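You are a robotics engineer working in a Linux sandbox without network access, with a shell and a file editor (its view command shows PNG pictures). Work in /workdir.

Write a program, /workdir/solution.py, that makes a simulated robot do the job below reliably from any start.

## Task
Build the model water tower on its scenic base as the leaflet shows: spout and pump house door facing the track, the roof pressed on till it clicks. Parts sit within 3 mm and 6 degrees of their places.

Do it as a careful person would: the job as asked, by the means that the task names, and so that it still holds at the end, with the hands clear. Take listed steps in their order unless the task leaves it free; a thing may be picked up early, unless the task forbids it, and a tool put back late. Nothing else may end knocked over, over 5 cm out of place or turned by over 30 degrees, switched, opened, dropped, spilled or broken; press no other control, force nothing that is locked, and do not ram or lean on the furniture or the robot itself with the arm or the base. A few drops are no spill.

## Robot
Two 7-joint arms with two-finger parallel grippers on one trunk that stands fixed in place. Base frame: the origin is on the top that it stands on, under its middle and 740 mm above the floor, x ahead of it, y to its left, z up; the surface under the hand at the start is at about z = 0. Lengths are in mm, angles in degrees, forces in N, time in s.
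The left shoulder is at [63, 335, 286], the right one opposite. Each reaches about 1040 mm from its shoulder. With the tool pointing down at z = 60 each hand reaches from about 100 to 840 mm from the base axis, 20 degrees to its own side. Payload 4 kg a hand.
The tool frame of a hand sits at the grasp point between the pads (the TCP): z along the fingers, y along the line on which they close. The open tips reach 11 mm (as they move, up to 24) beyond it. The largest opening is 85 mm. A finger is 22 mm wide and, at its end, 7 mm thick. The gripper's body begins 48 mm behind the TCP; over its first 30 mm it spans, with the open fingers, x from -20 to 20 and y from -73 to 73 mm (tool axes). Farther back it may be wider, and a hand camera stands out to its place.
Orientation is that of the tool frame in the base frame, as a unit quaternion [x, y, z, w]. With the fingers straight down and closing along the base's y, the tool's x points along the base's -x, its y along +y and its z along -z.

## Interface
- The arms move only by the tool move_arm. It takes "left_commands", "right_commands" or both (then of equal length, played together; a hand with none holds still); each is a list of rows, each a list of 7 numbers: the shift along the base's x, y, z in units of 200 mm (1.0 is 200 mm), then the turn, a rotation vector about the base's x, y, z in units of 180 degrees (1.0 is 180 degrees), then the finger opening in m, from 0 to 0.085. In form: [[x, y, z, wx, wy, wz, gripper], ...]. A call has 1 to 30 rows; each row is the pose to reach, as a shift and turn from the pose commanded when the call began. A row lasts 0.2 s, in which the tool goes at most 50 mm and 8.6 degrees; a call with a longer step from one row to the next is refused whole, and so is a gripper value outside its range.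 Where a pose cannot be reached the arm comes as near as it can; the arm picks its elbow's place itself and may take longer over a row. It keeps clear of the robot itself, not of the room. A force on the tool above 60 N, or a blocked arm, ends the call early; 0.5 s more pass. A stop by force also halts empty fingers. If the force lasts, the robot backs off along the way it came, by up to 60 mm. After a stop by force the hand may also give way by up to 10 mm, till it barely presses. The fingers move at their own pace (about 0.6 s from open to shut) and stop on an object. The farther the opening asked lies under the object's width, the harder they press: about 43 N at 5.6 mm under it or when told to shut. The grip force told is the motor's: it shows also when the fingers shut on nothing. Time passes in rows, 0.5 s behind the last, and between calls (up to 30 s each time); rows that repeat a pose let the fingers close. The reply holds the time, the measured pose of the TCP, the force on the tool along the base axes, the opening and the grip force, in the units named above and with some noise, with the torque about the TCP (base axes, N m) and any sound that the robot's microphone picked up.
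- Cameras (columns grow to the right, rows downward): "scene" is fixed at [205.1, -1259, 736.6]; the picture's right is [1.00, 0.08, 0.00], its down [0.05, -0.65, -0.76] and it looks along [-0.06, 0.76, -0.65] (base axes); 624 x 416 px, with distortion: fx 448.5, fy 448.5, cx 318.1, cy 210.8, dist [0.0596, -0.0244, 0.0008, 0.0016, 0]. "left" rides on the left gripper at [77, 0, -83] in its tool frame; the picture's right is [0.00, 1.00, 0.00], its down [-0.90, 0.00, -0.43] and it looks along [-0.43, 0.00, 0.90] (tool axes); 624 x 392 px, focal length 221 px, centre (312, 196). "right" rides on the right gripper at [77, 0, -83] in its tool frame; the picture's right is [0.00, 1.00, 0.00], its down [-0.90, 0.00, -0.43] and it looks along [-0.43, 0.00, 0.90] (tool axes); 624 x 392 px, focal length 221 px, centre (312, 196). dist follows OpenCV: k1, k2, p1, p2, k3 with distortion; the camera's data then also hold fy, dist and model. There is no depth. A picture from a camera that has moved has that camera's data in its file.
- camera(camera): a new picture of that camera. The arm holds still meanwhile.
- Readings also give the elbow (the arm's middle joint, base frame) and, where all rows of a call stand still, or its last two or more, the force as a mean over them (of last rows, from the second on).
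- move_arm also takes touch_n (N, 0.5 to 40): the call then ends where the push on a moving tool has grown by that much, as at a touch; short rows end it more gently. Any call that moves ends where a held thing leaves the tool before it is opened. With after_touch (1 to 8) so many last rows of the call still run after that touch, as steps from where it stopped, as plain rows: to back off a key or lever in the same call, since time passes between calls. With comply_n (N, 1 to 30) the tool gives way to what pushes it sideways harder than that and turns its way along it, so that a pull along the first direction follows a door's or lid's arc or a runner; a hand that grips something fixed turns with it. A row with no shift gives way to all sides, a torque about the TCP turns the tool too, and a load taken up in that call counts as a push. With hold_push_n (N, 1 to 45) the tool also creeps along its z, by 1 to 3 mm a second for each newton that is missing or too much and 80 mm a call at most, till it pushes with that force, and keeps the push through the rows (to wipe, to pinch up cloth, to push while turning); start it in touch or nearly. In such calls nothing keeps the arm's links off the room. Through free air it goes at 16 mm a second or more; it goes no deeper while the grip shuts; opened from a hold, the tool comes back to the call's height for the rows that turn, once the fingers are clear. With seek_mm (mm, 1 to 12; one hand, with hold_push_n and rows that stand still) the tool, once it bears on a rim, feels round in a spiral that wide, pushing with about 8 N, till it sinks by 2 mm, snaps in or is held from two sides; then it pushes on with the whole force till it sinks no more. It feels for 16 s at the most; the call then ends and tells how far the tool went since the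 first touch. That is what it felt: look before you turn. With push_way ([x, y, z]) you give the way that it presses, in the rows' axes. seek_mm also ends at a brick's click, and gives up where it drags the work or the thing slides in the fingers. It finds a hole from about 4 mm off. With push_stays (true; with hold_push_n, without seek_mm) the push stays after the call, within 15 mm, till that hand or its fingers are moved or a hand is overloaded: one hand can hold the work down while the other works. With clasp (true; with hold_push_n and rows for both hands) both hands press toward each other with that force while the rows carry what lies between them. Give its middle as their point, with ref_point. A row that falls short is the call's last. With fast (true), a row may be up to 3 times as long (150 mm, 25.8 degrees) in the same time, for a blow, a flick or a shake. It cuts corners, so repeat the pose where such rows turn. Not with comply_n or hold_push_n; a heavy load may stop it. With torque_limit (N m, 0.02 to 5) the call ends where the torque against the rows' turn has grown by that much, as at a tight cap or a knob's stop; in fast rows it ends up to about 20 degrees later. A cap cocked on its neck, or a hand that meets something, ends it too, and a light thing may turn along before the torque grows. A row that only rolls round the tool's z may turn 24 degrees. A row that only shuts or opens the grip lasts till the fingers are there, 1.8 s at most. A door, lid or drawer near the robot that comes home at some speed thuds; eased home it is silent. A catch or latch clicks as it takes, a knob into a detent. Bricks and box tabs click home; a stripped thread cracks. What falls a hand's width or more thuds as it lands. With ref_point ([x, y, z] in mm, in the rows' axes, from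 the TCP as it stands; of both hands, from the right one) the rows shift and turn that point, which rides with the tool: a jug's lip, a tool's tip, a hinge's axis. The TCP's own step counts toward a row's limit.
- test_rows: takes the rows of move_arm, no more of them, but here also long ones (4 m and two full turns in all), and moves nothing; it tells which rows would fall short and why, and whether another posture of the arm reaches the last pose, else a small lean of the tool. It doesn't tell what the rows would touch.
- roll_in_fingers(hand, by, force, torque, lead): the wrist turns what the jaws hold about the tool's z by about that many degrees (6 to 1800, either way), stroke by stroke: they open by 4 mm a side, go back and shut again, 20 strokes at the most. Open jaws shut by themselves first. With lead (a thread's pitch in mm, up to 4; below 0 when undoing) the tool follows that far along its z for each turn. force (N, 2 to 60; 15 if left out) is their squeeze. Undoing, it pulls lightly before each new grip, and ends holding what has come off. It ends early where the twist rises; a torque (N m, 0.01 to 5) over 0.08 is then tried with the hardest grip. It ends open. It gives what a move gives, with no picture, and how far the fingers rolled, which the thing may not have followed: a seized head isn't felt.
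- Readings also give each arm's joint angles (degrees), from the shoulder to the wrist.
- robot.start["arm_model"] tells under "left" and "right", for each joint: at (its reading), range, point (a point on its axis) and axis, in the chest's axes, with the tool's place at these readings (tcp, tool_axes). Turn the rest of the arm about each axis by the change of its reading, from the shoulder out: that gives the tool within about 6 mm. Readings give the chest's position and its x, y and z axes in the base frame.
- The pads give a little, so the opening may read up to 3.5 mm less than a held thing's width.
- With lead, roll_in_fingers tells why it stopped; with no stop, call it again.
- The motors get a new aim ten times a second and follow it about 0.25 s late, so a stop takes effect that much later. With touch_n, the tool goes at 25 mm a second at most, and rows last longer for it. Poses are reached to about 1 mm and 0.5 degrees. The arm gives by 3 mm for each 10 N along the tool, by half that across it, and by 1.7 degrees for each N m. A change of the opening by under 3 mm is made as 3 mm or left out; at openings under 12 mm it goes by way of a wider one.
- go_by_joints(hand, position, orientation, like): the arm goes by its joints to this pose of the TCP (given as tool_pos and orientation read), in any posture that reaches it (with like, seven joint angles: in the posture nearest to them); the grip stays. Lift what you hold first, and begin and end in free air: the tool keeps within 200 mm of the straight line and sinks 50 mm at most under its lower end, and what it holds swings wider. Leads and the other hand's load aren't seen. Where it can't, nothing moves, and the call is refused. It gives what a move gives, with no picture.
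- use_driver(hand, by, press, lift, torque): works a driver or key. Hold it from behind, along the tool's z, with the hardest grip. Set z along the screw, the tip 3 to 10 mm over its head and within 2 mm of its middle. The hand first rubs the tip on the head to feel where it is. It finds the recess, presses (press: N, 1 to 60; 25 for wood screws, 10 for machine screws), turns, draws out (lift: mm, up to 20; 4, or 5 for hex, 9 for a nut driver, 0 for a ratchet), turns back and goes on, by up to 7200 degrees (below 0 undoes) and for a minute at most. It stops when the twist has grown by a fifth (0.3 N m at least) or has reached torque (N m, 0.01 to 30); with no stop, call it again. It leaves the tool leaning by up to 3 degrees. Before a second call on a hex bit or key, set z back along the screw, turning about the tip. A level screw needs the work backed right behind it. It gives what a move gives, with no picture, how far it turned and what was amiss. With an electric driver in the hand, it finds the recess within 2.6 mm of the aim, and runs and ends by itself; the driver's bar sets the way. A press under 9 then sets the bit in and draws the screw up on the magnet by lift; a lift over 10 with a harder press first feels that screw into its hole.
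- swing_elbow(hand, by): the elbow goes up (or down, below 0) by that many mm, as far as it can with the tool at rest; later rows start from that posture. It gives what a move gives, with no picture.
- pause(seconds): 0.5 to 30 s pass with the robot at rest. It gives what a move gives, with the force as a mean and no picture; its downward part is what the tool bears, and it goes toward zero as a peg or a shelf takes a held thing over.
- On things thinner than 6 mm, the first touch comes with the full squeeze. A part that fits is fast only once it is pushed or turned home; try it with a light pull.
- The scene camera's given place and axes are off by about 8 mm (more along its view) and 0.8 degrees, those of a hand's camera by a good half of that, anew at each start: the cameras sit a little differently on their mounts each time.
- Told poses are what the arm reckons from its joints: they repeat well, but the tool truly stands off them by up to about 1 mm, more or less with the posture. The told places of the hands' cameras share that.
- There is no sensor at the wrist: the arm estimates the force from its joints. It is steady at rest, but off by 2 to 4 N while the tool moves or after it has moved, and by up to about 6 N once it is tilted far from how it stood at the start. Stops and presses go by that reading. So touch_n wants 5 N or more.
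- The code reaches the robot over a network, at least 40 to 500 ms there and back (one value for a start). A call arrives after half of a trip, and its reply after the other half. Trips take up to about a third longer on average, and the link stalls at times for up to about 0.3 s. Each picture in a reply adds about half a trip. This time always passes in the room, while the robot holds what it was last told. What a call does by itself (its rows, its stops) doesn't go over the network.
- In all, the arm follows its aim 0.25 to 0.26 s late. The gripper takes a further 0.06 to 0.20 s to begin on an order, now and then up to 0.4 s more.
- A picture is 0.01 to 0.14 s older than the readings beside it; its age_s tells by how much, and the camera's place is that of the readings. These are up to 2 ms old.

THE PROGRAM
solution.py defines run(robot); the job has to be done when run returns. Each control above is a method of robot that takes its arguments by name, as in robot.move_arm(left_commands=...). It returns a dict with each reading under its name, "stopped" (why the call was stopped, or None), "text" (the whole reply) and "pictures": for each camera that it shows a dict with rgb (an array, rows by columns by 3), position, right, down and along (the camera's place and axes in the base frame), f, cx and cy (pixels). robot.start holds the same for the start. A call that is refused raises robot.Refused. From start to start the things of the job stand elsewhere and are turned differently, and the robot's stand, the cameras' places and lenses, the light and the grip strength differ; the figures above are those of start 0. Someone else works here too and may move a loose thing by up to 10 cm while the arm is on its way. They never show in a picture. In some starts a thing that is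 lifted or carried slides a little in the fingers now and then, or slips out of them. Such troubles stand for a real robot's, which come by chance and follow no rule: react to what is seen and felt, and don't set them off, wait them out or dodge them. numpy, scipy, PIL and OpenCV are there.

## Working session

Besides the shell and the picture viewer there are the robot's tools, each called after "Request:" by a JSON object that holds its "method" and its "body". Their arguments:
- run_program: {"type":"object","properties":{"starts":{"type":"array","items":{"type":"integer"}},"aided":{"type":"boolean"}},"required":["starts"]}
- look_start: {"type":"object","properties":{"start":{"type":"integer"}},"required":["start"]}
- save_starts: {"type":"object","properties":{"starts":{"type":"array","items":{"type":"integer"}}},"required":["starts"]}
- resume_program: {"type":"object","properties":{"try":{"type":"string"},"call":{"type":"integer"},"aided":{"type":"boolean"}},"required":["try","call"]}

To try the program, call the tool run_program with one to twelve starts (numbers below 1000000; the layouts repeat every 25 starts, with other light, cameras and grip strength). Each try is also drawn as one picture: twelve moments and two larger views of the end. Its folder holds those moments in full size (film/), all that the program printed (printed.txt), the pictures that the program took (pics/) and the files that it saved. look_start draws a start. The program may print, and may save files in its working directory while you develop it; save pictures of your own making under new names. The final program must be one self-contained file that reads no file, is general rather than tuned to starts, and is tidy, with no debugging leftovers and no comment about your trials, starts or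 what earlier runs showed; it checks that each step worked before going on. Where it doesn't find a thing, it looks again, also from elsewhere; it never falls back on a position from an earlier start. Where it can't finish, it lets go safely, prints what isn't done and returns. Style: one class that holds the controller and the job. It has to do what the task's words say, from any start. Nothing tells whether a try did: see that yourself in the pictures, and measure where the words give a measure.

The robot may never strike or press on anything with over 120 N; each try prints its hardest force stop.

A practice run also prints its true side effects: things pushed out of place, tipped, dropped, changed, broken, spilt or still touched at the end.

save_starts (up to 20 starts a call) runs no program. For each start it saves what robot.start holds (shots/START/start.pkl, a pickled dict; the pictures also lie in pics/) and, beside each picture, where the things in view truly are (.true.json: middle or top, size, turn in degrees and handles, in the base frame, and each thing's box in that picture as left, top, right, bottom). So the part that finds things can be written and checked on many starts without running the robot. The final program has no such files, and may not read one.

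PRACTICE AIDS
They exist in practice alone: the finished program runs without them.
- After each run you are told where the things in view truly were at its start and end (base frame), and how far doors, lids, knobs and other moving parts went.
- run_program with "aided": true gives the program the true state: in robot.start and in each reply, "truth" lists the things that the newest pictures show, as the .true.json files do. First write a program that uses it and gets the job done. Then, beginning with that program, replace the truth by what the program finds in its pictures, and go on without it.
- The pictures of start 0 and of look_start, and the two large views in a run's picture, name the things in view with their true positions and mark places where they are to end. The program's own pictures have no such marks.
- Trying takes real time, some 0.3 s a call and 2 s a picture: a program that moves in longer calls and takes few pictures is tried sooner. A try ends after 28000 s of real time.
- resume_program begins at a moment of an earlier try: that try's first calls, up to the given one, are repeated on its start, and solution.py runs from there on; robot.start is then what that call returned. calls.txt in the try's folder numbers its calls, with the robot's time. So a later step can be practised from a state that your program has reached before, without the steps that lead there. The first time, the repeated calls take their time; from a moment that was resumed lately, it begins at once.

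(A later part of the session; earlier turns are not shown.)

```bash
cd /workdir && cat dev/src/05*.py dev/src/06*.py
```

```text
# ----------------------------------------------------------------------------------- the job

# The height that the hand keeps on its way: once the things on the table are known, and till then.
CRUISE, ALOFT = 135, 290

# The heights at which a part may be carried, and how far its lane may swerve to the side.
LANE_HEIGHTS, SWERVES = (50, 70, 95, 135, 175, 215), (0, 60, -60, 120, -120)

# The merits of a fit from which on it is taken for the thing sought: likely, and surely.
LIKELY, SURE = 0.16, 0.23

# How much wider than a part the fingers open to take it, and to let it go.
SPARE = (13, 7)

# How far down in the fingers a held part is looked for.
SLIDES = (0, -2, 2, 4, 6, 8)

# The smallest twist that the arm follows.
STEP = np.repeat([1, 0.5], 3)

# Where a part that lands on a rim is tried next: along the pads, and across them.
NUDGES = [(0, 0), (0, 0), (1.5, 0), (-1.5, 0), (0, 1.5), (0, -1.5), (3, 0), (-3, 0)]


class Builder:
    """Drives the robot and builds the tower.

    A setback that another attempt may mend raises InterruptedError; a dead end, RuntimeError.
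    A thing's pose is None while it is lost; its spot is where it was last known to be. Its seat
    is its pose on the base, None while it is loose.
    """

    def __init__(self, robot):
        self.robot = robot
        self.state = dict(robot.start)
        self.hand = None
        self.held = None
        self.clicked = False
        self.cruise = ALOFT
        self.openings = dict.fromkeys(HANDS, WIDEST)
        self.mounts = dict.fromkeys(HANDS, CAMERA_MOUNT)
        self.table_tints = {}
        self.bare = None
        self.leaflets = []
        self.base, *self.parts = (Record(kind=kind, model=MODELS[kind], pose=None, spot=None, seat=None)
                                  for kind in ['base', *(step[0] for step in STEPS)])
        self.base.seat = np.eye(4)

    # ---- readings and plain moves

    def call(self, control, **arguments):
        """Works a control, listens for a click, and feels whether the fingers still hold."""
        reply = getattr(self.robot, control)(**arguments)
        self.state.update(reply)
        self.clicked |= any(sound in str(reply.get('heard')) for sound in ('snap', 'click'))
        if self.held and not self.is_gripping():
            part, self.held = self.held, None
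            part.pose = self.tool() @ part.in_hand
            self.lose(part, 'slipped out of the fingers')
        return reply

    def lose(self, body, reason):
        body.spot, body.pose = placed(body.pose, body.model.middle) * (1, 1, 0), None
        raise InterruptedError(f'the {body.kind} {reason}')

    def reading(self, name):
        return np.array(self.state[f'{self.hand}_{name}'], float)

    def is_gripping(self):
        return self.reading('finger_force') > 6 and self.reading('finger_gap') > 1.5

    def tool(self):
        return frame(self.reading('tool_pos'),
                     Rotation.from_quat(self.reading('orientation')).as_matrix())

    def play(self, twists, **options):
        """Takes the tool through twists from where it is; tells whether nothing stopped it."""
        rows = [[*(twist / np.repeat([200, 180], 3)).tolist(), self.openings[self.hand] / 1000]
                for twist in twists]
        return not self.call('move_arm', **{f'{self.hand}_commands': rows}, **options)['stopped']

    def move(self, target, stride=25, **options):
        """Takes the tool straight to a pose; tells whether nothing stopped it."""
        twist = np.round(twist_between(self.tool(), target) / STEP) * STEP
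        count = min(int(max(norm(twist[:3]) / stride, norm(twist[3:]) / 6)) + 1, 30)
        return not twist.any() or self.play(np.linspace(0, twist, count + 1)[1:], **options)

    def advance(self, target):
        """Takes the tool to a pose among the things, where it should touch nothing."""
        if not self.move(target, touch_n=8) or norm(twist_between(self.tool(), target)) > 4:
            raise InterruptedError('the hand was held up on its way')

    def settle(self, target, point):
        """Brings the tool as near to a pose as its steps allow, and one point of its own nearest."""
        for _ in range(3):
            near = twisted(self.tool(), np.round(twist_between(self.tool(), target) / STEP) * STEP)
            self.move(frame(placed(target, point) - placed(near, point)) @ near)

    def set_opening(self, opening):
        self.openings[self.hand] = min(opening, WIDEST)
        self.play([np.zeros(6)])

    def swing(self, joints, pose=None):
        """Goes to a posture by the joints, in hops short enough to stay on the straight way."""
        start = self.reading('joint angles')
        count = int(np.abs((joints - start) * JOINT_EFFORT).max() / 30) + 1
        for k in range(1, count + 1):
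            like = start + (joints - start) * k / count
            goal = pose if k == count and pose is not None else arm_frames(self.hand, like)[2]
            self.call('go_by_joints', hand=self.hand, position=goal[:3, 3].tolist(),
                      orientation=Rotation.from_matrix(goal[:3, :3]).as_quat().tolist(),
                      like=like.tolist())

    def folded(self, elbow):
        """The posture with the upper arm upright and the hand drawn in, on the side where it is."""
        x, y, _ = self.reading('tool_pos') - SHOULDERS[self.hand]
        heading = min(np.degrees(np.arctan2(y, x)) * (-1 if self.hand == 'left' else 1), 40)
        spin = np.clip(self.reading('joint angles')[6], -150, 150)
        return np.array([heading, 0, 0, elbow, 0, 108, spin])

    def park(self):
        """Takes the working arm up, out of the way and out of the view."""
        for joints in [*(self.route(self.folded(70)) or [self.folded(70)]), self.folded(12)]:
            self.swing(joints)

    def use(self, hand):
        """Parks the working arm, if it is the other one, and brings this one down."""
        if hand != self.hand:
            if self.hand:
                self.park()
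            self.hand = hand
            self.swing(self.folded(70))

    # ---- keeping clear of things

    def bodies(self, without=None):
        things = [STAND, self.base, *self.leaflets, *self.parts]
        return [body for body in things
                if body is not without and body is not self.held and body.pose is not None]

    def obstacles(self, spacing, without=None):
        """Points about that far apart on everything that the arm must not touch."""
        points = np.vstack([placed(body.pose, body.model.cloud) for body in self.bodies(without)])
        cells = np.round(points / spacing) @ (1, 1e4, 1e8)
        return points[np.unique(cells, return_index=True)[1]]

    def room(self, hand, joints, points, gap, pose=None):
        """How far the arm and its hand are from the points, the other arm and the wall."""
        elbow, wrist, tool = arm_frames(hand, joints)
        tool = tool if pose is None else pose
        local = (points - tool[:3, 3]) @ tool[:3, :3]
        near = (np.abs(local - (20, 0, -167)) < (110, 105, 225)).all(1)
        room = min(30, hand_distances(local[near], gap).min())
        links = np.vstack([np.linspace(SHOULDERS[hand], elbow, 7)[3:], np.linspace(elbow, wrist, 7)])
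        high = points[points[:, 2] > links[:, 2].min() - 85]
        room = min(room, norm(high[:, None] - links, axis=2).min(initial=100) - 55)
        other = SHOULDERS[HANDS[hand == 'left']]
        room = min(room, norm((np.vstack([links, tool[:3, 3]]) - other)[:, :2], axis=1).min() - 130)
        for leaflet in self.leaflets:
            backward = leaflet.pose[:3, 1]
            wall = leaflet.pose[:3, 3] @ backward + 190
            room = min(room, wall - hand_extents(tool, gap, backward).max())
        return room

    def load_room(self, pose, points):
        """How far the held part is from the points."""
        if not self.held:
            return 30
        model = self.held.model
        local = placed(inv(pose @ self.held.in_hand), points) - model.middle
        return norm(np.maximum(np.abs(local) - np.ptp(model.corners, axis=0) / 2, 0), axis=1).min()

    def lowest(self, pose, gap):
        """The height of the lowest point of the hand and of what it holds."""
        lowest = -hand_extents(pose, gap, -UP).max()
        if self.held:
            lowest = min(lowest, placed(pose @ self.held.in_hand, self.held.model.corners)[:, 2].min())
        return lowest

    def safe_height(self, position):
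        """The height from which the hand or its load may move sideways at this place."""
        return max([CRUISE] + [placed(part.pose, part.model.corners)[:, 2].max() + 15
                               for part in self.parts if part.seat is not None
                               and norm(part.pose[:2, 3] - position[:2]) < 110])

    def rise(self, pose):
        """How far over a part's pose the hand comes down from, or goes up to."""
        return max(self.safe_height(pose[:3, 3]) - pose[2, 3], 45)

    def withdraw(self):
        """Lifts the hand straight up till it is clear of the things near it."""
        tool = self.tool()
        lift = self.safe_height(tool[:3, 3]) + 5 - self.lowest(tool, self.openings[self.hand])
        self.move(raised(tool, max(lift, 0)), stride=15)

    def route(self, goal):
        """Postures that lead to this one high over the parts and clear of all else, or None."""
        start, gap = self.reading('joint angles'), self.openings[self.hand]
        points = self.obstacles(10)

        def freedom(joints):
            tool = arm_frames(self.hand, joints)[2]
            return tool[:3, 3], np.array([self.room(self.hand, joints, points, gap),
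                                          self.load_room(tool, points), self.lowest(tool, gap)])

        ends = [freedom(start), freedom(goal)]

        def is_free(joints):
            position, free = freedom(joints)
            needs = [there + 0.1 * norm(position - end) for end, there in ends]
            return (free >= np.min([(20, 15, self.cruise), *needs], axis=0) - (3, 3, 10)).all()

        nodes = waypoints(start, goal)
        lengths = np.abs((nodes[:, None] - nodes) * JOINT_EFFORT).max(2) + 15

        @lru_cache(maxsize=None)
        def is_open(a, b):
            return all(map(is_free, np.linspace(nodes[b], nodes[a], int(lengths[a, b] / 2.5))[:-1]))

        while True:
            way, onward = [0], dijkstra(lengths, indices=1, return_predecessors=True)[1]
            if onward[0] < 0:
                return None
            while way[-1] != 1:
                way.append(onward[way[-1]])
            blocked = next((leg for leg in pairwise(way) if not is_open(*leg)), None)
            if not blocked:
                return list(nodes[way[1:]])
            lengths[blocked] = lengths[blocked[::-1]] = np.inf

    def travel(self, pose):
        """Takes the tool through free air to a pose; tells whether it got there."""
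        joints = joints_for(self.hand, pose)
        way = None if np.isnan(joints).any() else self.route(joints)
        if way is None:
            return False
        try:
            for via in way[:-1]:
                self.swing(via)
            self.swing(joints, pose)
        except self.robot.Refused:
            return False
        return norm(twist_between(self.tool(), pose)) < 5

    def hover(self, pose):
        if not self.travel(pose):
            raise InterruptedError('the arm found no way')

    def lanes(self, goal):
        """Rows of tool poses that take the held part to above a pose: the low, straight ones first."""
        now, holding = self.tool() @ self.held.in_hand, inv(self.held.in_hand)
        ends = np.array([now, raised(goal, 45)])
        bottoms = np.array([placed(end, self.held.model.corners)[:, 2].min() for end in ends])
        slopes = sorted(combinations_with_replacement(LANE_HEIGHTS, 2), key=sum)
        for heights, swerve, laps in product(slopes, SWERVES, (0, 1)):
            start, end = map(raised, ends, np.maximum(heights - bottoms, 0))
            twist = twist_between(start, end)
            twist[3:] -= 360 * laps * unit(twist[3:])
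            aside = np.r_[swerve * unit(np.cross(twist[:3], UP)), 0, 0, 0]
            count = int(max(np.hypot(norm(twist[:3]), np.pi * swerve) / 12, norm(twist[3:]) / 5))
            yield np.array([twisted(start, share * twist + np.sin(np.pi * share) * aside) @ holding
                            for share in np.linspace(0, 1, count + 2)])

    def carry(self, goal):
        """Takes the held part gently to above a pose, no higher than the things on its way need."""
        points, gap = self.obstacles(6), self.openings[self.hand]
        for lane in self.lanes(goal):
            joints = joints_for(self.hand, lane)
            if (np.abs(np.diff(joints, axis=0)) < 20).all() and all(
                    self.load_room(pose, points) > 14 and self.lowest(pose, gap) > 40
                    and self.room(self.hand, angles, points, gap, pose) > 14
                    for pose, angles in zip(lane, joints)):
                self.move(lane[0], stride=15)
                for leg in np.array_split(lane[1:], len(lane) // 30 + 1):
                    if not self.play([twist_between(self.tool(), pose) for pose in leg]):
                        raise InterruptedError('the hand was held up on its way')
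                return
        self.withdraw()
        self.hover(raised(goal, self.rise(goal)) @ inv(self.held.in_hand))

    # ---- looking

    def snap(self):
        """A picture from the working hand; its camera's pose is taken from the tool's."""
        view = make_view(self.robot.camera(camera=self.hand)['pictures'][self.hand])
        view.gap = float(self.reading('finger_gap'))
        view.tool = frame(self.reading('tool_pos'), view.pose[:3, :3] @ CAMERA_MOUNT[:3, :3].T)
        view.pose = view.tool @ self.mounts[self.hand]
        view.foreground = [Record(model=finger_model(round(view.gap)), pose=view.tool)]
        if self.held:
            view.foreground.append(Record(model=self.held.model, pose=view.tool @ self.held.in_hand))
        if self.hand in self.table_tints:
            add_maps(view, self.table_tints[self.hand])
        return view

    def look_at(self, point, distance, slants, unlike):
        """A view of a point from about that far, not from where the given views were taken."""
        heading, slant, reach = grid(range(0, 360, 15), slants, distance * np.array([1, 1.2, 1.5])).T
        rotations = turn('z', heading) @ turn('y', 15 - slant) @ POINTING_DOWN
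        ways = rotations @ turn('y', -15)[:, 2]
        eyes = point - reach[:, None] * ways
        poses = frame(eyes - rotations @ CAMERA_MOUNT[:3, 3], rotations)
        joints = joints_for(self.hand, poses)
        costs = (np.abs((joints - self.reading('joint angles')) * JOINT_EFFORT).max(1)
                 + 150 * (reach / distance - 1) + 2 * np.abs(slant - slants[0]))
        for view in unlike:
            apart = np.degrees(norm(ways - unit(point - view.pose[:3, 3]), axis=1))
            costs += 8 * np.maximum(0, 32 - apart)
        points, gap = self.obstacles(10), self.openings[self.hand]
        for k in np.argsort(costs)[:np.isfinite(costs).sum()]:
            if (self.lowest(poses[k], gap) >= self.cruise
                    and self.room(self.hand, joints[k], points, gap) >= 25
                    and not hidden(eyes[k], point[None], [STAND, *self.leaflets])[0]
                    and self.travel(poses[k])):
                return [self.snap()]
        return []

    def look_round(self, point, distance, count, slants=(30, 15, 45), earlier=()):
        """Views of a point from that many more sides, or as many as there are ways to."""
        views = list(earlier)
        for _ in range(count):
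            views += self.look_at(point, distance, slants, views)
        return views

    def explain(self, views, without=None):
        """Masks the known things in the views, so that they are not taken for the one sought."""
        for view in views:
            mask(view, self.bodies(without))
        return views

    def overview(self, point):
        """Views all round a point; they also show where the camera sits and how the table looks."""
        self.set_opening(WIDEST)
        views = self.look_round(point, 430, 6, (25, 40))
        if len(views) < 3:
            return []
        self.mounts[self.hand] = mount_by_pads(self.robot.start['pictures'][self.hand], views)
        self.table_tints[self.hand] = np.median([tints(view.rgb)[:230:3, ::3] for view in views],
                                                axis=(0, 1, 2))
        for view in views:
            view.pose = view.tool @ self.mounts[self.hand]
            add_maps(view, self.table_tints[self.hand])
        return self.explain(views, self.base)

    def calibrate(self, views, spread):
        self.mounts[self.hand] = mount_by_base(self.mounts[self.hand], self.base, views,
                                               self.bodies(self.base), spread)

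    def switch_to(self, hand):
        """Works with this hand from now on; a new one first gets to know its camera."""
        self.use(hand)
        if hand not in self.table_tints:
            views = self.overview(self.base.pose[:3, 3])
            if not views:
                raise InterruptedError(f'the {hand} hand gets no view of the base')
            self.calibrate(views, [1, 1, 1, 0.01, 0.01, 0.3])

    # ---- finding things

    def base_spots(self):
        """Where to look for the base: where the scene camera sees its like, then all over."""
        scene = make_view(self.robot.camera(camera='scene')['pictures']['scene'])
        add_maps(scene, np.median(tints(scene.rgb), axis=(0, 1)))
        found = sightings('base', self.explain([scene]), within((0, 0), 950), 4)
        sweep = turn('z', [0, 40, -40, 80, -80])[:, :, 0] * [[400], [500], [500], [650], [650]]
        return [pose[:3, 3] for score, pose in found if score > 0.2] + list(sweep)

    def find_base(self):
        """Finds the base, and gives views from all round it."""
        spots = self.base_spots()
        for _ in range(len(spots) + 2):
            if not spots:
                break
            spot = spots.pop(0)
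            self.use(min(HANDS, key=lambda hand: norm(SHOULDERS[hand] - spot)))
            views = self.overview(spot)
            if views:
                score, pose = sightings('base', views, within(spot, 450), 3)[0]
                if score > 0.35 and norm(pose[:3, 3] - spot) < 80:
                    self.base.pose = pose
                    return views
                if score > 0.35:
                    spots.insert(0, pose[:3, 3])
        raise RuntimeError('the base is nowhere to be seen')

    def survey(self):
        """Finds the base, the leaflets, the parts and the bare table between them."""
        for hand in HANDS:
            self.hand = hand
            self.park()
        self.hand = None
        views = self.find_base()
        self.calibrate(views, [5, 5, 1, 0.01, 0.01, 2])
        self.leaflets = leaflets_in(self.explain(views))
        if not self.leaflets:
            views = self.look_round(self.base.pose[:3, 3], 430, 4, (40, 50), views)
            self.leaflets = leaflets_in(self.explain(views))
        self.cruise = CRUISE
        bare = agreement(views, colour_layers(['table']), [0]) > 0.4
        for part in sorted(self.parts, key=lambda part: SEARCH_ORDER.index(part.kind)):
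            part.spot = self.base.pose[:3, 3]
            if self.find_upright(part, views, within(part.spot, 600)):
                bare |= within(part.spot, part.model.radius + 10)
        known = [*(body.pose[:3, 3] for body in self.bodies()), *SHOULDERS.values()]
        hull = ConvexHull(np.array(known)[:, :2]).equations
        self.bare = bare & (PLAN[..., :2] @ hull[:, :2].T + hull[:, 2] < 45).all(-1)

    def examine(self, body, spot, fitting):
        """The merit and the pose of a thing near a spot, seen from more sides while in doubt."""
        views, others, merit, pose = [], self.bodies(), 0, None
        for count in (4, 2, 2):
            views = self.look_round(spot, 210 + body.model.radius, count, earlier=views)
            if not views:
                break
            merit, pose = fitting(body.kind, spot, self.explain(views, self.base), others)
            if merit < SURE / 2:
                break
            if body.kind == 'ladder' and pose[2, 2] > 0.999:
                pose = turned_by_foot(pose, views, others)
            lead = facing(body.kind, pose, views, others)
            pose = pose if lead >= 0 else pose @ HALF_TURN
            if merit > SURE and abs(lead) > 0.5:
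                break
        return merit, pose

    def recognise(self, body, spots, fitting):
        """Examines spots till it is sure of one; tells whether the thing is at any."""
        best = LIKELY, None
        for k, spot in enumerate(spots):
            if best[0] <= SURE and all(norm(spot - other) > 25 for other in spots[:k]):
                best = best_of([best, self.examine(body, spot, fitting)])
        if best[1] is not None:
            body.pose, body.spot = best[1], placed(best[1], body.model.middle) * (1, 1, 0)
        return best[1] is not None

    def find_upright(self, body, views, allowed):
        """Looks for a thing that stands on the table, where the views show its like."""
        spots = upright_spots(body.kind, self.explain(views), allowed)
        return self.recognise(body, spots, fit_upright)

    def find_fallen(self, part, views, allowed):
        """Looks for a part that lies in any way, even on the base, where the views show its like."""
        spots = upright_spots(part.kind, self.explain(views), allowed)[:1]
        spots += coloured_spots(part.model, self.explain(views, self.base), allowed, 5)
        spots.sort(key=lambda spot: norm((spot - part.spot)[:2]) / 2000
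                   - lying_matches(part.kind, spot, views, self.bodies(), '')[0][0])
        return self.recognise(part, spots[:4], fit_lying)

    def find(self, body):
        """Looks for a lost thing where it last was, and then in wider and wider rings."""
        search = self.find_upright if body is self.base else self.find_fallen
        views = self.look_round(body.spot, 330, 3)
        for radius, count in ((0, 0), (200, 5), (400, 9)):
            for way in turn('z', np.linspace(0, 360, count, endpoint=False))[:, :, 0]:
                views += self.look_round(body.spot + radius * way, 330, 1)
            if views and search(body, views, within(body.spot, radius + 170)):
                return
        raise RuntimeError(f'the {body.kind} is nowhere to be seen')

    def find_lost(self):
        if self.base.pose is None:
            cruise, self.cruise = self.cruise, ALOFT
            self.find(self.base)
            self.follow_base()
            self.cruise = cruise
        for part in self.parts:
            if part.pose is None:
                self.find(part)

    # ---- measuring

    def follow_base(self):
        for part in self.parts:
            if part.seat is not None:
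                part.pose = self.base.pose @ part.seat

    def refit(self, body, views, spread):
        """Measures a thing anew; it is lost if the last view doesn't show it where it should."""
        before, others = body.pose, self.bodies(body)
        fit(body, views, others, spread)
        if body.kind == 'ladder':
            body.pose = turned_by_rungs(body.pose, views[-1], others)
        if (share_found(body, views[-1], others) < 0.25
                or facing(body.kind, body.pose, views, others) < -0.25):
            body.pose = before
            self.lose(body, 'is no longer where it was')

    def refit_load(self, view):
        """Measures how the held part sits in the fingers, in which it may have slid or tipped."""
        fingers, load = view.foreground
        riding = Record(**{**vars(view), 'pose': self.mounts[self.hand], 'foreground': []})
        others = [Record(model=body.model, pose=inv(view.tool) @ body.pose)
                  for body in [fingers, *self.bodies()]]
        pads, trials = (fingertip(view.gap) - 8) * UP, []
        for tip in (0, 4, 8, 12, 16):
            for rotation, slide in product(rockings(tip, 'xy')[1:] if tip else [np.eye(3)], SLIDES):
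                change = frame(pads - slide * view.tool[2, :3], rotation) @ frame(-pads)
                trial = Record(model=load.model, pose=change @ self.held.in_hand)
                share = fit(trial, [riding], others, [0.3, 0.2, 0.3, 0.3, 0.7, 0.4], pads)
                trials.append((share - 0.007 * abs(slide) - 0.01 * tip, trial.pose))
            if best_of(trials)[0] > 0.48:
                break
        share, self.held.in_hand = best_of(trials)
        load.pose = view.tool @ self.held.in_hand
        return share

    def measure_seat(self, seat, support, views):
        """Where a seat is, by the base and by the things that bear it."""
        self.refit(self.base, views, NEARLY)
        self.follow_base()
        goal, twists = self.base.pose @ seat, [np.zeros(6)]
        for body in self.parts:
            if body.kind == support and body.seat is not None:
                fit(body, views, self.bodies(body), [1, 1, 0.1, 0.05, 0.05, 1])
                twists.append(twist_between(goal, body.pose @ inv(body.seat) @ seat))
        return twisted(goal, np.mean(twists[1:] or twists, axis=0))
```

```bash
cd /workdir && cat dev/src/07*.py dev/src/08*.py; cat tmp/rep.py tmp/ed.py
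```

```text
    # ---- choosing a hand, a grasp and a way

    def crowding(self, hand, pose, gap, rise, points):
        """How tight the way straight down to a tool pose is; infinite if it is blocked."""
        room = np.inf
        for stage in (raised(pose, height) for height in (0, 25, 60, rise)):
            room = min(room, self.room(hand, joints_for(hand, stage), points, gap, stage))
            if not room > 1.5:
                return np.inf
        return 30 / room - 1

    def passes_by(self, part, pose, grasp, gap):
        """Tells whether the open hand can go straight up from a grasp without meeting the part."""
        points = placed(inv(grasp), part.model.cloud[::3])
        up = (pose @ grasp)[2, :3]
        return all(hand_distances(points - height * up, gap).min() > 1 for height in range(6, 70, 9))

    def best_transfer(self, part, start, end):
        """The best hand and grasp to carry a part from one pose to another, or None."""
        grasps, widths, handicaps = grasps_of(part.kind)
        points, rises = self.obstacles(3, part), (self.rise(start), self.rise(end))
        stations = np.array([start, end])[:, None] @ spins_of(part.kind)
        tools = stations[:, None] @ grasps[:, None]
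        spans = np.broadcast_to(widths[:, None], tools.shape[1:3])
        costs = np.array([[reach_costs(hand, tools[k], spans, rises[k]) for k in (0, 1)]
                          for hand in HANDS])
        extra = handicaps + [[0 if hand == self.hand else 6] for hand in HANDS]
        unchecked = np.ones(costs.shape, bool)
        for effort in range(1500):
            # The longer the search, the more it prefers the ends that it has checked for room.
            guesses = costs + unchecked * effort / 50
            totals = extra + guesses.min(3).sum(1)
            if not np.isfinite(totals.min()):
                break
            h, g = np.unravel_index(totals.argmin(), totals.shape)
            spins = guesses[h, :, g].argmin(1)
            if not unchecked[h, (0, 1), g, spins].any():
                return Record(part=part, cost=totals[h, g], hand=HANDS[h], grasp=grasps[g],
                              width=widths[g], start=stations[0, spins[0]], end=stations[1, spins[1]])
            for k, spin in enumerate(spins):
                if unchecked[h, k, g, spin]:
                    gap, unchecked[h, k, g, spin] = round(widths[g]) + SPARE[k], False
                    costs[h, k, g, spin] += (
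                        self.crowding(HANDS[h], tools[k, g, spin], gap, rises[k], points)
                        if self.passes_by(part, stations[k, spin], grasps[g], gap) else np.inf)
        return None

    def stopovers(self, part, rest):
        """Poses in which the part may rest like this on bare table, at the roomiest places first."""
        free = (self.bare & within(self.base.pose[:3, 3], 350)).astype(np.uint8)
        cells = np.round((self.obstacles(CELL, part) - PLAN[0, 0])[:, :2] / CELL).astype(int)
        free[tuple(np.clip(cells, 0, np.subtract(free.shape, 1)).T)] = 0
        room = CELL * cv2.distanceTransform(free, cv2.DIST_L2, 5)
        for count in range(10):
            row, column = np.unravel_index(room.argmax(), room.shape)
            if room[row, column] < norm(placed(rest, part.model.corners)[:, :2], axis=1).max() + 12:
                return
            cv2.circle(room, (column, row), 60 // CELL, 0, -1)
            yield from frame(PLAN[row, column], turn('z', 30 * count + np.arange(0, 360, 90))) @ rest

    def transfers(self, part, start, ends, enough):
        """The transfers from a pose to the first so many of these ends that can be reached."""
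        found = (self.best_transfer(part, start, end) for end in ends)
        return list(islice(filter(None, found), enough))

    def detours(self, part, rests, ends):
        """First legs of ways to one of the ends on which the part is set down and grasped anew."""
        for rest in rests:
            for first in self.transfers(part, part.pose, self.stopovers(part, rest), 12):
                seconds = self.transfers(part, first.end, ends, 3)
                if seconds:
                    first.cost += 5 + min(second.cost for second in seconds)
                    yield first

    def ways(self, part, goal):
        """Transfers that bring a part to its goal or nearer to it; a fallen one is stood up first."""
        if part.pose[2, 2] > 0.9:
            ends, rests, fair = [goal], [np.eye(4)], 30
        else:
            ends, fair = list(islice(self.stopovers(part, np.eye(4)), 16)), 60
            rests = sorted(rests_of(part.kind)[1:], key=lambda rest: -rest[2, :3] @ part.pose[2, :3])
        found = self.transfers(part, part.pose, ends, 8)
        if not any(transfer.cost < fair for transfer in found):
            found += islice(self.detours(part, rests, ends), 8)
        return found

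    def plan(self, kind, goal):
        """The best transfer for a loose part of this kind; one that has fallen goes first."""
        loose = [part for part in self.parts if part.kind == kind and part.seat is None]
        fallen = [part for part in loose if part.pose[2, 2] < 0.999 or part.pose[2, 3] > 3]
        plans = [transfer for part in fallen or loose for transfer in self.ways(part, goal)]
        if not plans:
            raise RuntimeError(f'there is no way to grasp the {kind} and bring it to its place')
        return min(plans, key=lambda plan: plan.cost)

    # ---- handling a part

    def grip(self, width, force):
        """Shuts the fingers step by step, as the pump house breaks in a firm grip, till they press
        with that force; tells whether they hold something of that width."""
        for squeeze in (4, 7, 10):
            self.set_opening(max(width - squeeze, 0))
            if self.reading('finger_force') > force:
                break
        return self.is_gripping() and abs(self.reading('finger_gap') - width) < 3.5

    def pick(self, plan):
        """Comes down on a part, measuring it on the way, and lifts it."""
        part, views = plan.part, []
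        self.switch_to(plan.hand)
        self.set_opening(plan.width + SPARE[0])
        part.pose, rise = plan.start, self.rise(plan.start)
        self.hover(raised(part.pose @ plan.grasp, rise))
        for height in (rise, 35, 0):
            self.advance(raised(part.pose @ plan.grasp, height))
            views.append(self.snap())
            self.refit(part, views, ROUGHLY)
            if (np.abs(twist_between(plan.start, part.pose)) > np.repeat([6, 15], 3)).any():
                raise InterruptedError(f'the {part.kind} has shifted')
        self.advance(part.pose @ plan.grasp)
        if not self.grip(plan.width, 22 if part.kind == 'roof' else 10):
            self.set_opening(plan.width + SPARE[0])
            self.lose(part, 'did not come between the pads as it should')
        # The pads square the part up, but leave it as it stood in their own plane.
        pads = frame((fingertip(plan.width) - 8) * UP)
        off = twist_between(pads, inv(self.tool()) @ part.pose @ plan.grasp @ pads)
        part.in_hand = twisted(pads, off * (1, 0, 1, 0, 1, 0)) @ inv(plan.grasp @ pads)
        self.held = part
        self.move(raised(self.tool(), 20), stride=10)

    def release(self, pose):
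        """Lets go of the held part, which rests at this pose, and lifts the hand off it."""
        self.held.pose, self.held = pose, None
        self.set_opening(self.reading('finger_gap') + SPARE[1])
        self.move(raised(self.tool(), 30), stride=6)
        self.withdraw()

    def set_down(self, pose):
        """Sets the held part down on the table."""
        part = self.held
        self.carry(pose)
        self.refit_load(self.snap())
        self.advance(raised(pose, 12) @ inv(part.in_hand))
        self.move(raised(pose, -4) @ inv(part.in_hand), stride=2, touch_n=7)
        self.release(pose)

    def insert(self, seat, support):
        """Brings the held part over its seat and lowers it in; gives the pose that it then has."""
        part, views, goal = self.held, [], self.base.pose @ seat
        self.carry(goal)
        for height in ((self.tool() @ part.in_hand - goal)[2, 3], RIM + 20):
            self.advance(raised(goal, height) @ inv(part.in_hand))
            views.append(self.snap())
            self.refit_load(views[-1])
            goal = self.measure_seat(seat, support, views[-2:])
        for along, across in NUDGES:
            self.advance(raised(goal, RIM + 4) @ inv(part.in_hand))
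            views.append(self.snap())
            self.refit_load(views[-1])
            goal = self.measure_seat(seat, support, [views[1], views[-1]])
            sideways = self.tool()[:3, 1]
            aim = frame(along * np.cross(sideways, UP) + across * sideways) @ goal @ inv(part.in_hand)
            self.settle(raised(aim, RIM + 3), part.in_hand[:3, 3])
            self.move(raised(self.tool(), aim[2, 3] - self.tool()[2, 3]), stride=1.5,
                      touch_n=8 if part.kind == 'spout' else 14)
            if self.is_home(part, aim):
                return goal
            self.move(raised(self.tool(), aim[2, 3] + RIM + 4 - self.tool()[2, 3]), stride=5)
        raise InterruptedError(f'the {part.kind} does not go into its seat')

    def is_home(self, part, aim):
        return self.tool()[2, 3] - aim[2, 3] < 3.5

    def press_roof(self):
        """Presses the held roof down, harder and harder, till it clicks."""
        for _ in range(12):
            if self.clicked or self.reading('wrist_force')[2] > 40:
                break
            self.move(raised(self.tool(), -2))
        if not self.clicked:
            raise InterruptedError('the roof does not click')
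        self.move(raised(self.tool(), 0.3 * max(self.reading('wrist_force')[2] - 3, 0)))

    def is_seated(self, part, views):
        """Tells whether the views show a part at its seat."""
        trial = Record(model=part.model, pose=self.base.pose @ part.seat)
        share = fit(trial, views, self.bodies(part), LOOSELY)
        middle = frame(part.model.middle)
        off = twist_between(self.base.pose @ part.seat @ middle, trial.pose @ middle)
        return self.verdict(part, share, off) and facing(part.kind, trial.pose, views, self.bodies(part)) > 0

    def verdict(self, part, share, off):
        return share > 0.33 and norm(off[:2]) < 3.3 and off[2] < 2.5 and norm(off[3:]) < 5

    def inspect(self, parts, views):
        """Checks that parts are in their seats, with more views for one that doesn't seem to be."""
        self.refit(self.base, views, NEARLY)
        self.follow_base()
        for part in parts:
            middle = placed(part.pose, part.model.middle)
            if not (self.is_seated(part, views)
                    or self.is_seated(part, self.look_round(middle, 230, 4, (50, 40, 30), views[-1:]))):
                part.seat = None
                self.lose(part, 'is not in its seat')

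    def put(self, seat, support):
        """Puts the held part into its seat, lets go, and sees that it stays."""
        part, self.clicked = self.held, False
        goal = self.insert(seat, support)
        if part.kind == 'roof':
            self.press_roof()
        part.seat = seat
        self.release(goal)
        views = [self.snap()]
        views += self.look_at(placed(goal, part.model.middle), 240, (45, 30), views)
        self.inspect([part], views)

    def put_away(self):
        """Sets the held part down wherever there is room for it."""
        part, gap = self.held, round(float(self.reading('finger_gap'))) + SPARE[1]
        points = self.obstacles(3)
        for pose in self.stopovers(part, rests_of(part.kind)[0]):
            tool, rise = pose @ inv(part.in_hand), self.rise(pose)
            if (np.isfinite(reach_costs(self.hand, tool[None], np.array([gap]), rise)[0])
                    and np.isfinite(self.crowding(self.hand, tool, gap, rise, points))):
                return self.set_down(pose)
        return self.set_down(part.pose)

    # ---- the job

    def steps_left(self):
        taken = [part.seat[:3, 3] for part in self.parts if part.seat is not None]
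        return [step for step in STEPS if all(norm(seat - step[1]) > 1 for seat in taken)]

    def do_step(self, kind, place, support):
        """Puts a part of this kind into its place, or else down where it can be grasped better."""
        plan = self.plan(kind, self.base.pose @ frame(place))
        seat, fallen = inv(self.base.pose) @ plan.end, plan.start[2, 2] < 0.9
        self.pick(plan)
        if norm(seat[:3, 3] - place) < 1:
            self.put(seat, support)
        else:
            self.set_down(plan.end)
            if fallen:
                self.lose(plan.part, 'had fallen and has been set down anew')

    def inspect_tower(self):
        """Looks all round the model, and checks every part that has been put in."""
        views = self.look_round(placed(self.base.pose, 50 * UP), 260, 4, (50, 40, 30))
        if not views:
            raise InterruptedError('there is no view of the model')
        self.inspect([part for part in self.parts if part.seat is not None], views)

    def work(self):
        """Does step after step, and after each setback finds out how things stand."""
        setbacks, upset = Counter(), False
        while True:
            steps = self.steps_left()
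            try:
                self.withdraw()
                self.find_lost()
                if self.held:
                    self.put_away()
                if upset or not steps:
                    self.inspect_tower()
                if not steps:
                    return
                upset = False
                self.do_step(*steps[0])
            except (InterruptedError, self.robot.Refused) as setback:
                print(f'Setback: {setback}.')
                setbacks[len(steps)], upset = setbacks[len(steps)] + 1, True
                if setbacks[len(steps)] > 11:
                    raise RuntimeError('there were too many setbacks') from setback

    def stand_down(self):
        """Sets down what the hand still holds, and takes the arm out of the way."""
        for action in (self.withdraw, self.put_away, self.withdraw, self.park):
            with suppress(InterruptedError, self.robot.Refused):
                if self.held or action != self.put_away:
                    action()

    def build(self):
        try:
            self.survey()
            self.work()
            print('The water tower is built.')
        except (RuntimeError, InterruptedError, self.robot.Refused) as trouble:
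            undone = ', '.join(step[0] for step in self.steps_left())
            print(f'Stopped, as {trouble}. Not in place: {undone}.')
        self.stand_down()


def run(robot):
    Builder(robot).build()
# summary of runs: python3 tmp/rep.py PREFIX
import sys,glob,re,numpy as np
for d in sorted(glob.glob('/workdir/runs/'+sys.argv[1]+'_start*'),key=lambda r:int(r.split('start')[1])):
    L=open(d+'/log.txt').read().split('\n'); print('==',d.split('/')[-1])
    for l in L:
        w=l.split()
        if len(w)<3: continue
        m=re.findall(r'\[([-\d. ]+)\]',l); e=np.array(m[-1].split(),float) if m else np.zeros(6); k=w[2]
        show=k in('LOSE','REFUSED','end') or (k=='#' and 'snap' not in l and 'move_arm touch' not in l) or ' False ' in l
        if k=='load' and (np.abs(e[:3]).max()>2.5 or 'TILT' in l and int(l.split('TILT ')[1].split()[0])>2): show=True
        if k=='fit_lying' or k=='fit_upright' and (np.abs(e[:3]).max()>3 or float(l.split(' [')[0].split()[-1])<.22): show=True
        if k=='PLAN' and int(l.split('cost ')[1].split()[0])>25: show=True
        if k=='facing' and abs(float(w[-2]))<.25: show=True
        if k=='seated' and (np.abs(e[:3]).max()>2.5 or abs(e[-1])>3 and w[3] not in('tank','roof')): show=True
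        if k=='refit' and w[3] not in('tank','roof') and abs(e[-1])>6: show=True
        if k=='survey' and len(sys.argv)>2: show=True
        if show: print('  ',l[:140])
def rep(f,a,b):
    import glob
    f=glob.glob(f'/workdir/dev/src/{f}*')[0]
    s=open(f).read(); assert s.count(a)==1,(f,a,s.count(a)); open(f,'w').write(s.replace(a,b))
def between(f,a,z,b):
    import glob
    f=glob.glob(f'/workdir/dev/src/{f}*')[0]
    s=open(f).read(); assert s.count(a)==1,(f,a,s.count(a)); i=s.index(a); j=s.index(z,i+1) if z else len(s); open(f,'w').write(s[:i]+b+s[j:])
```

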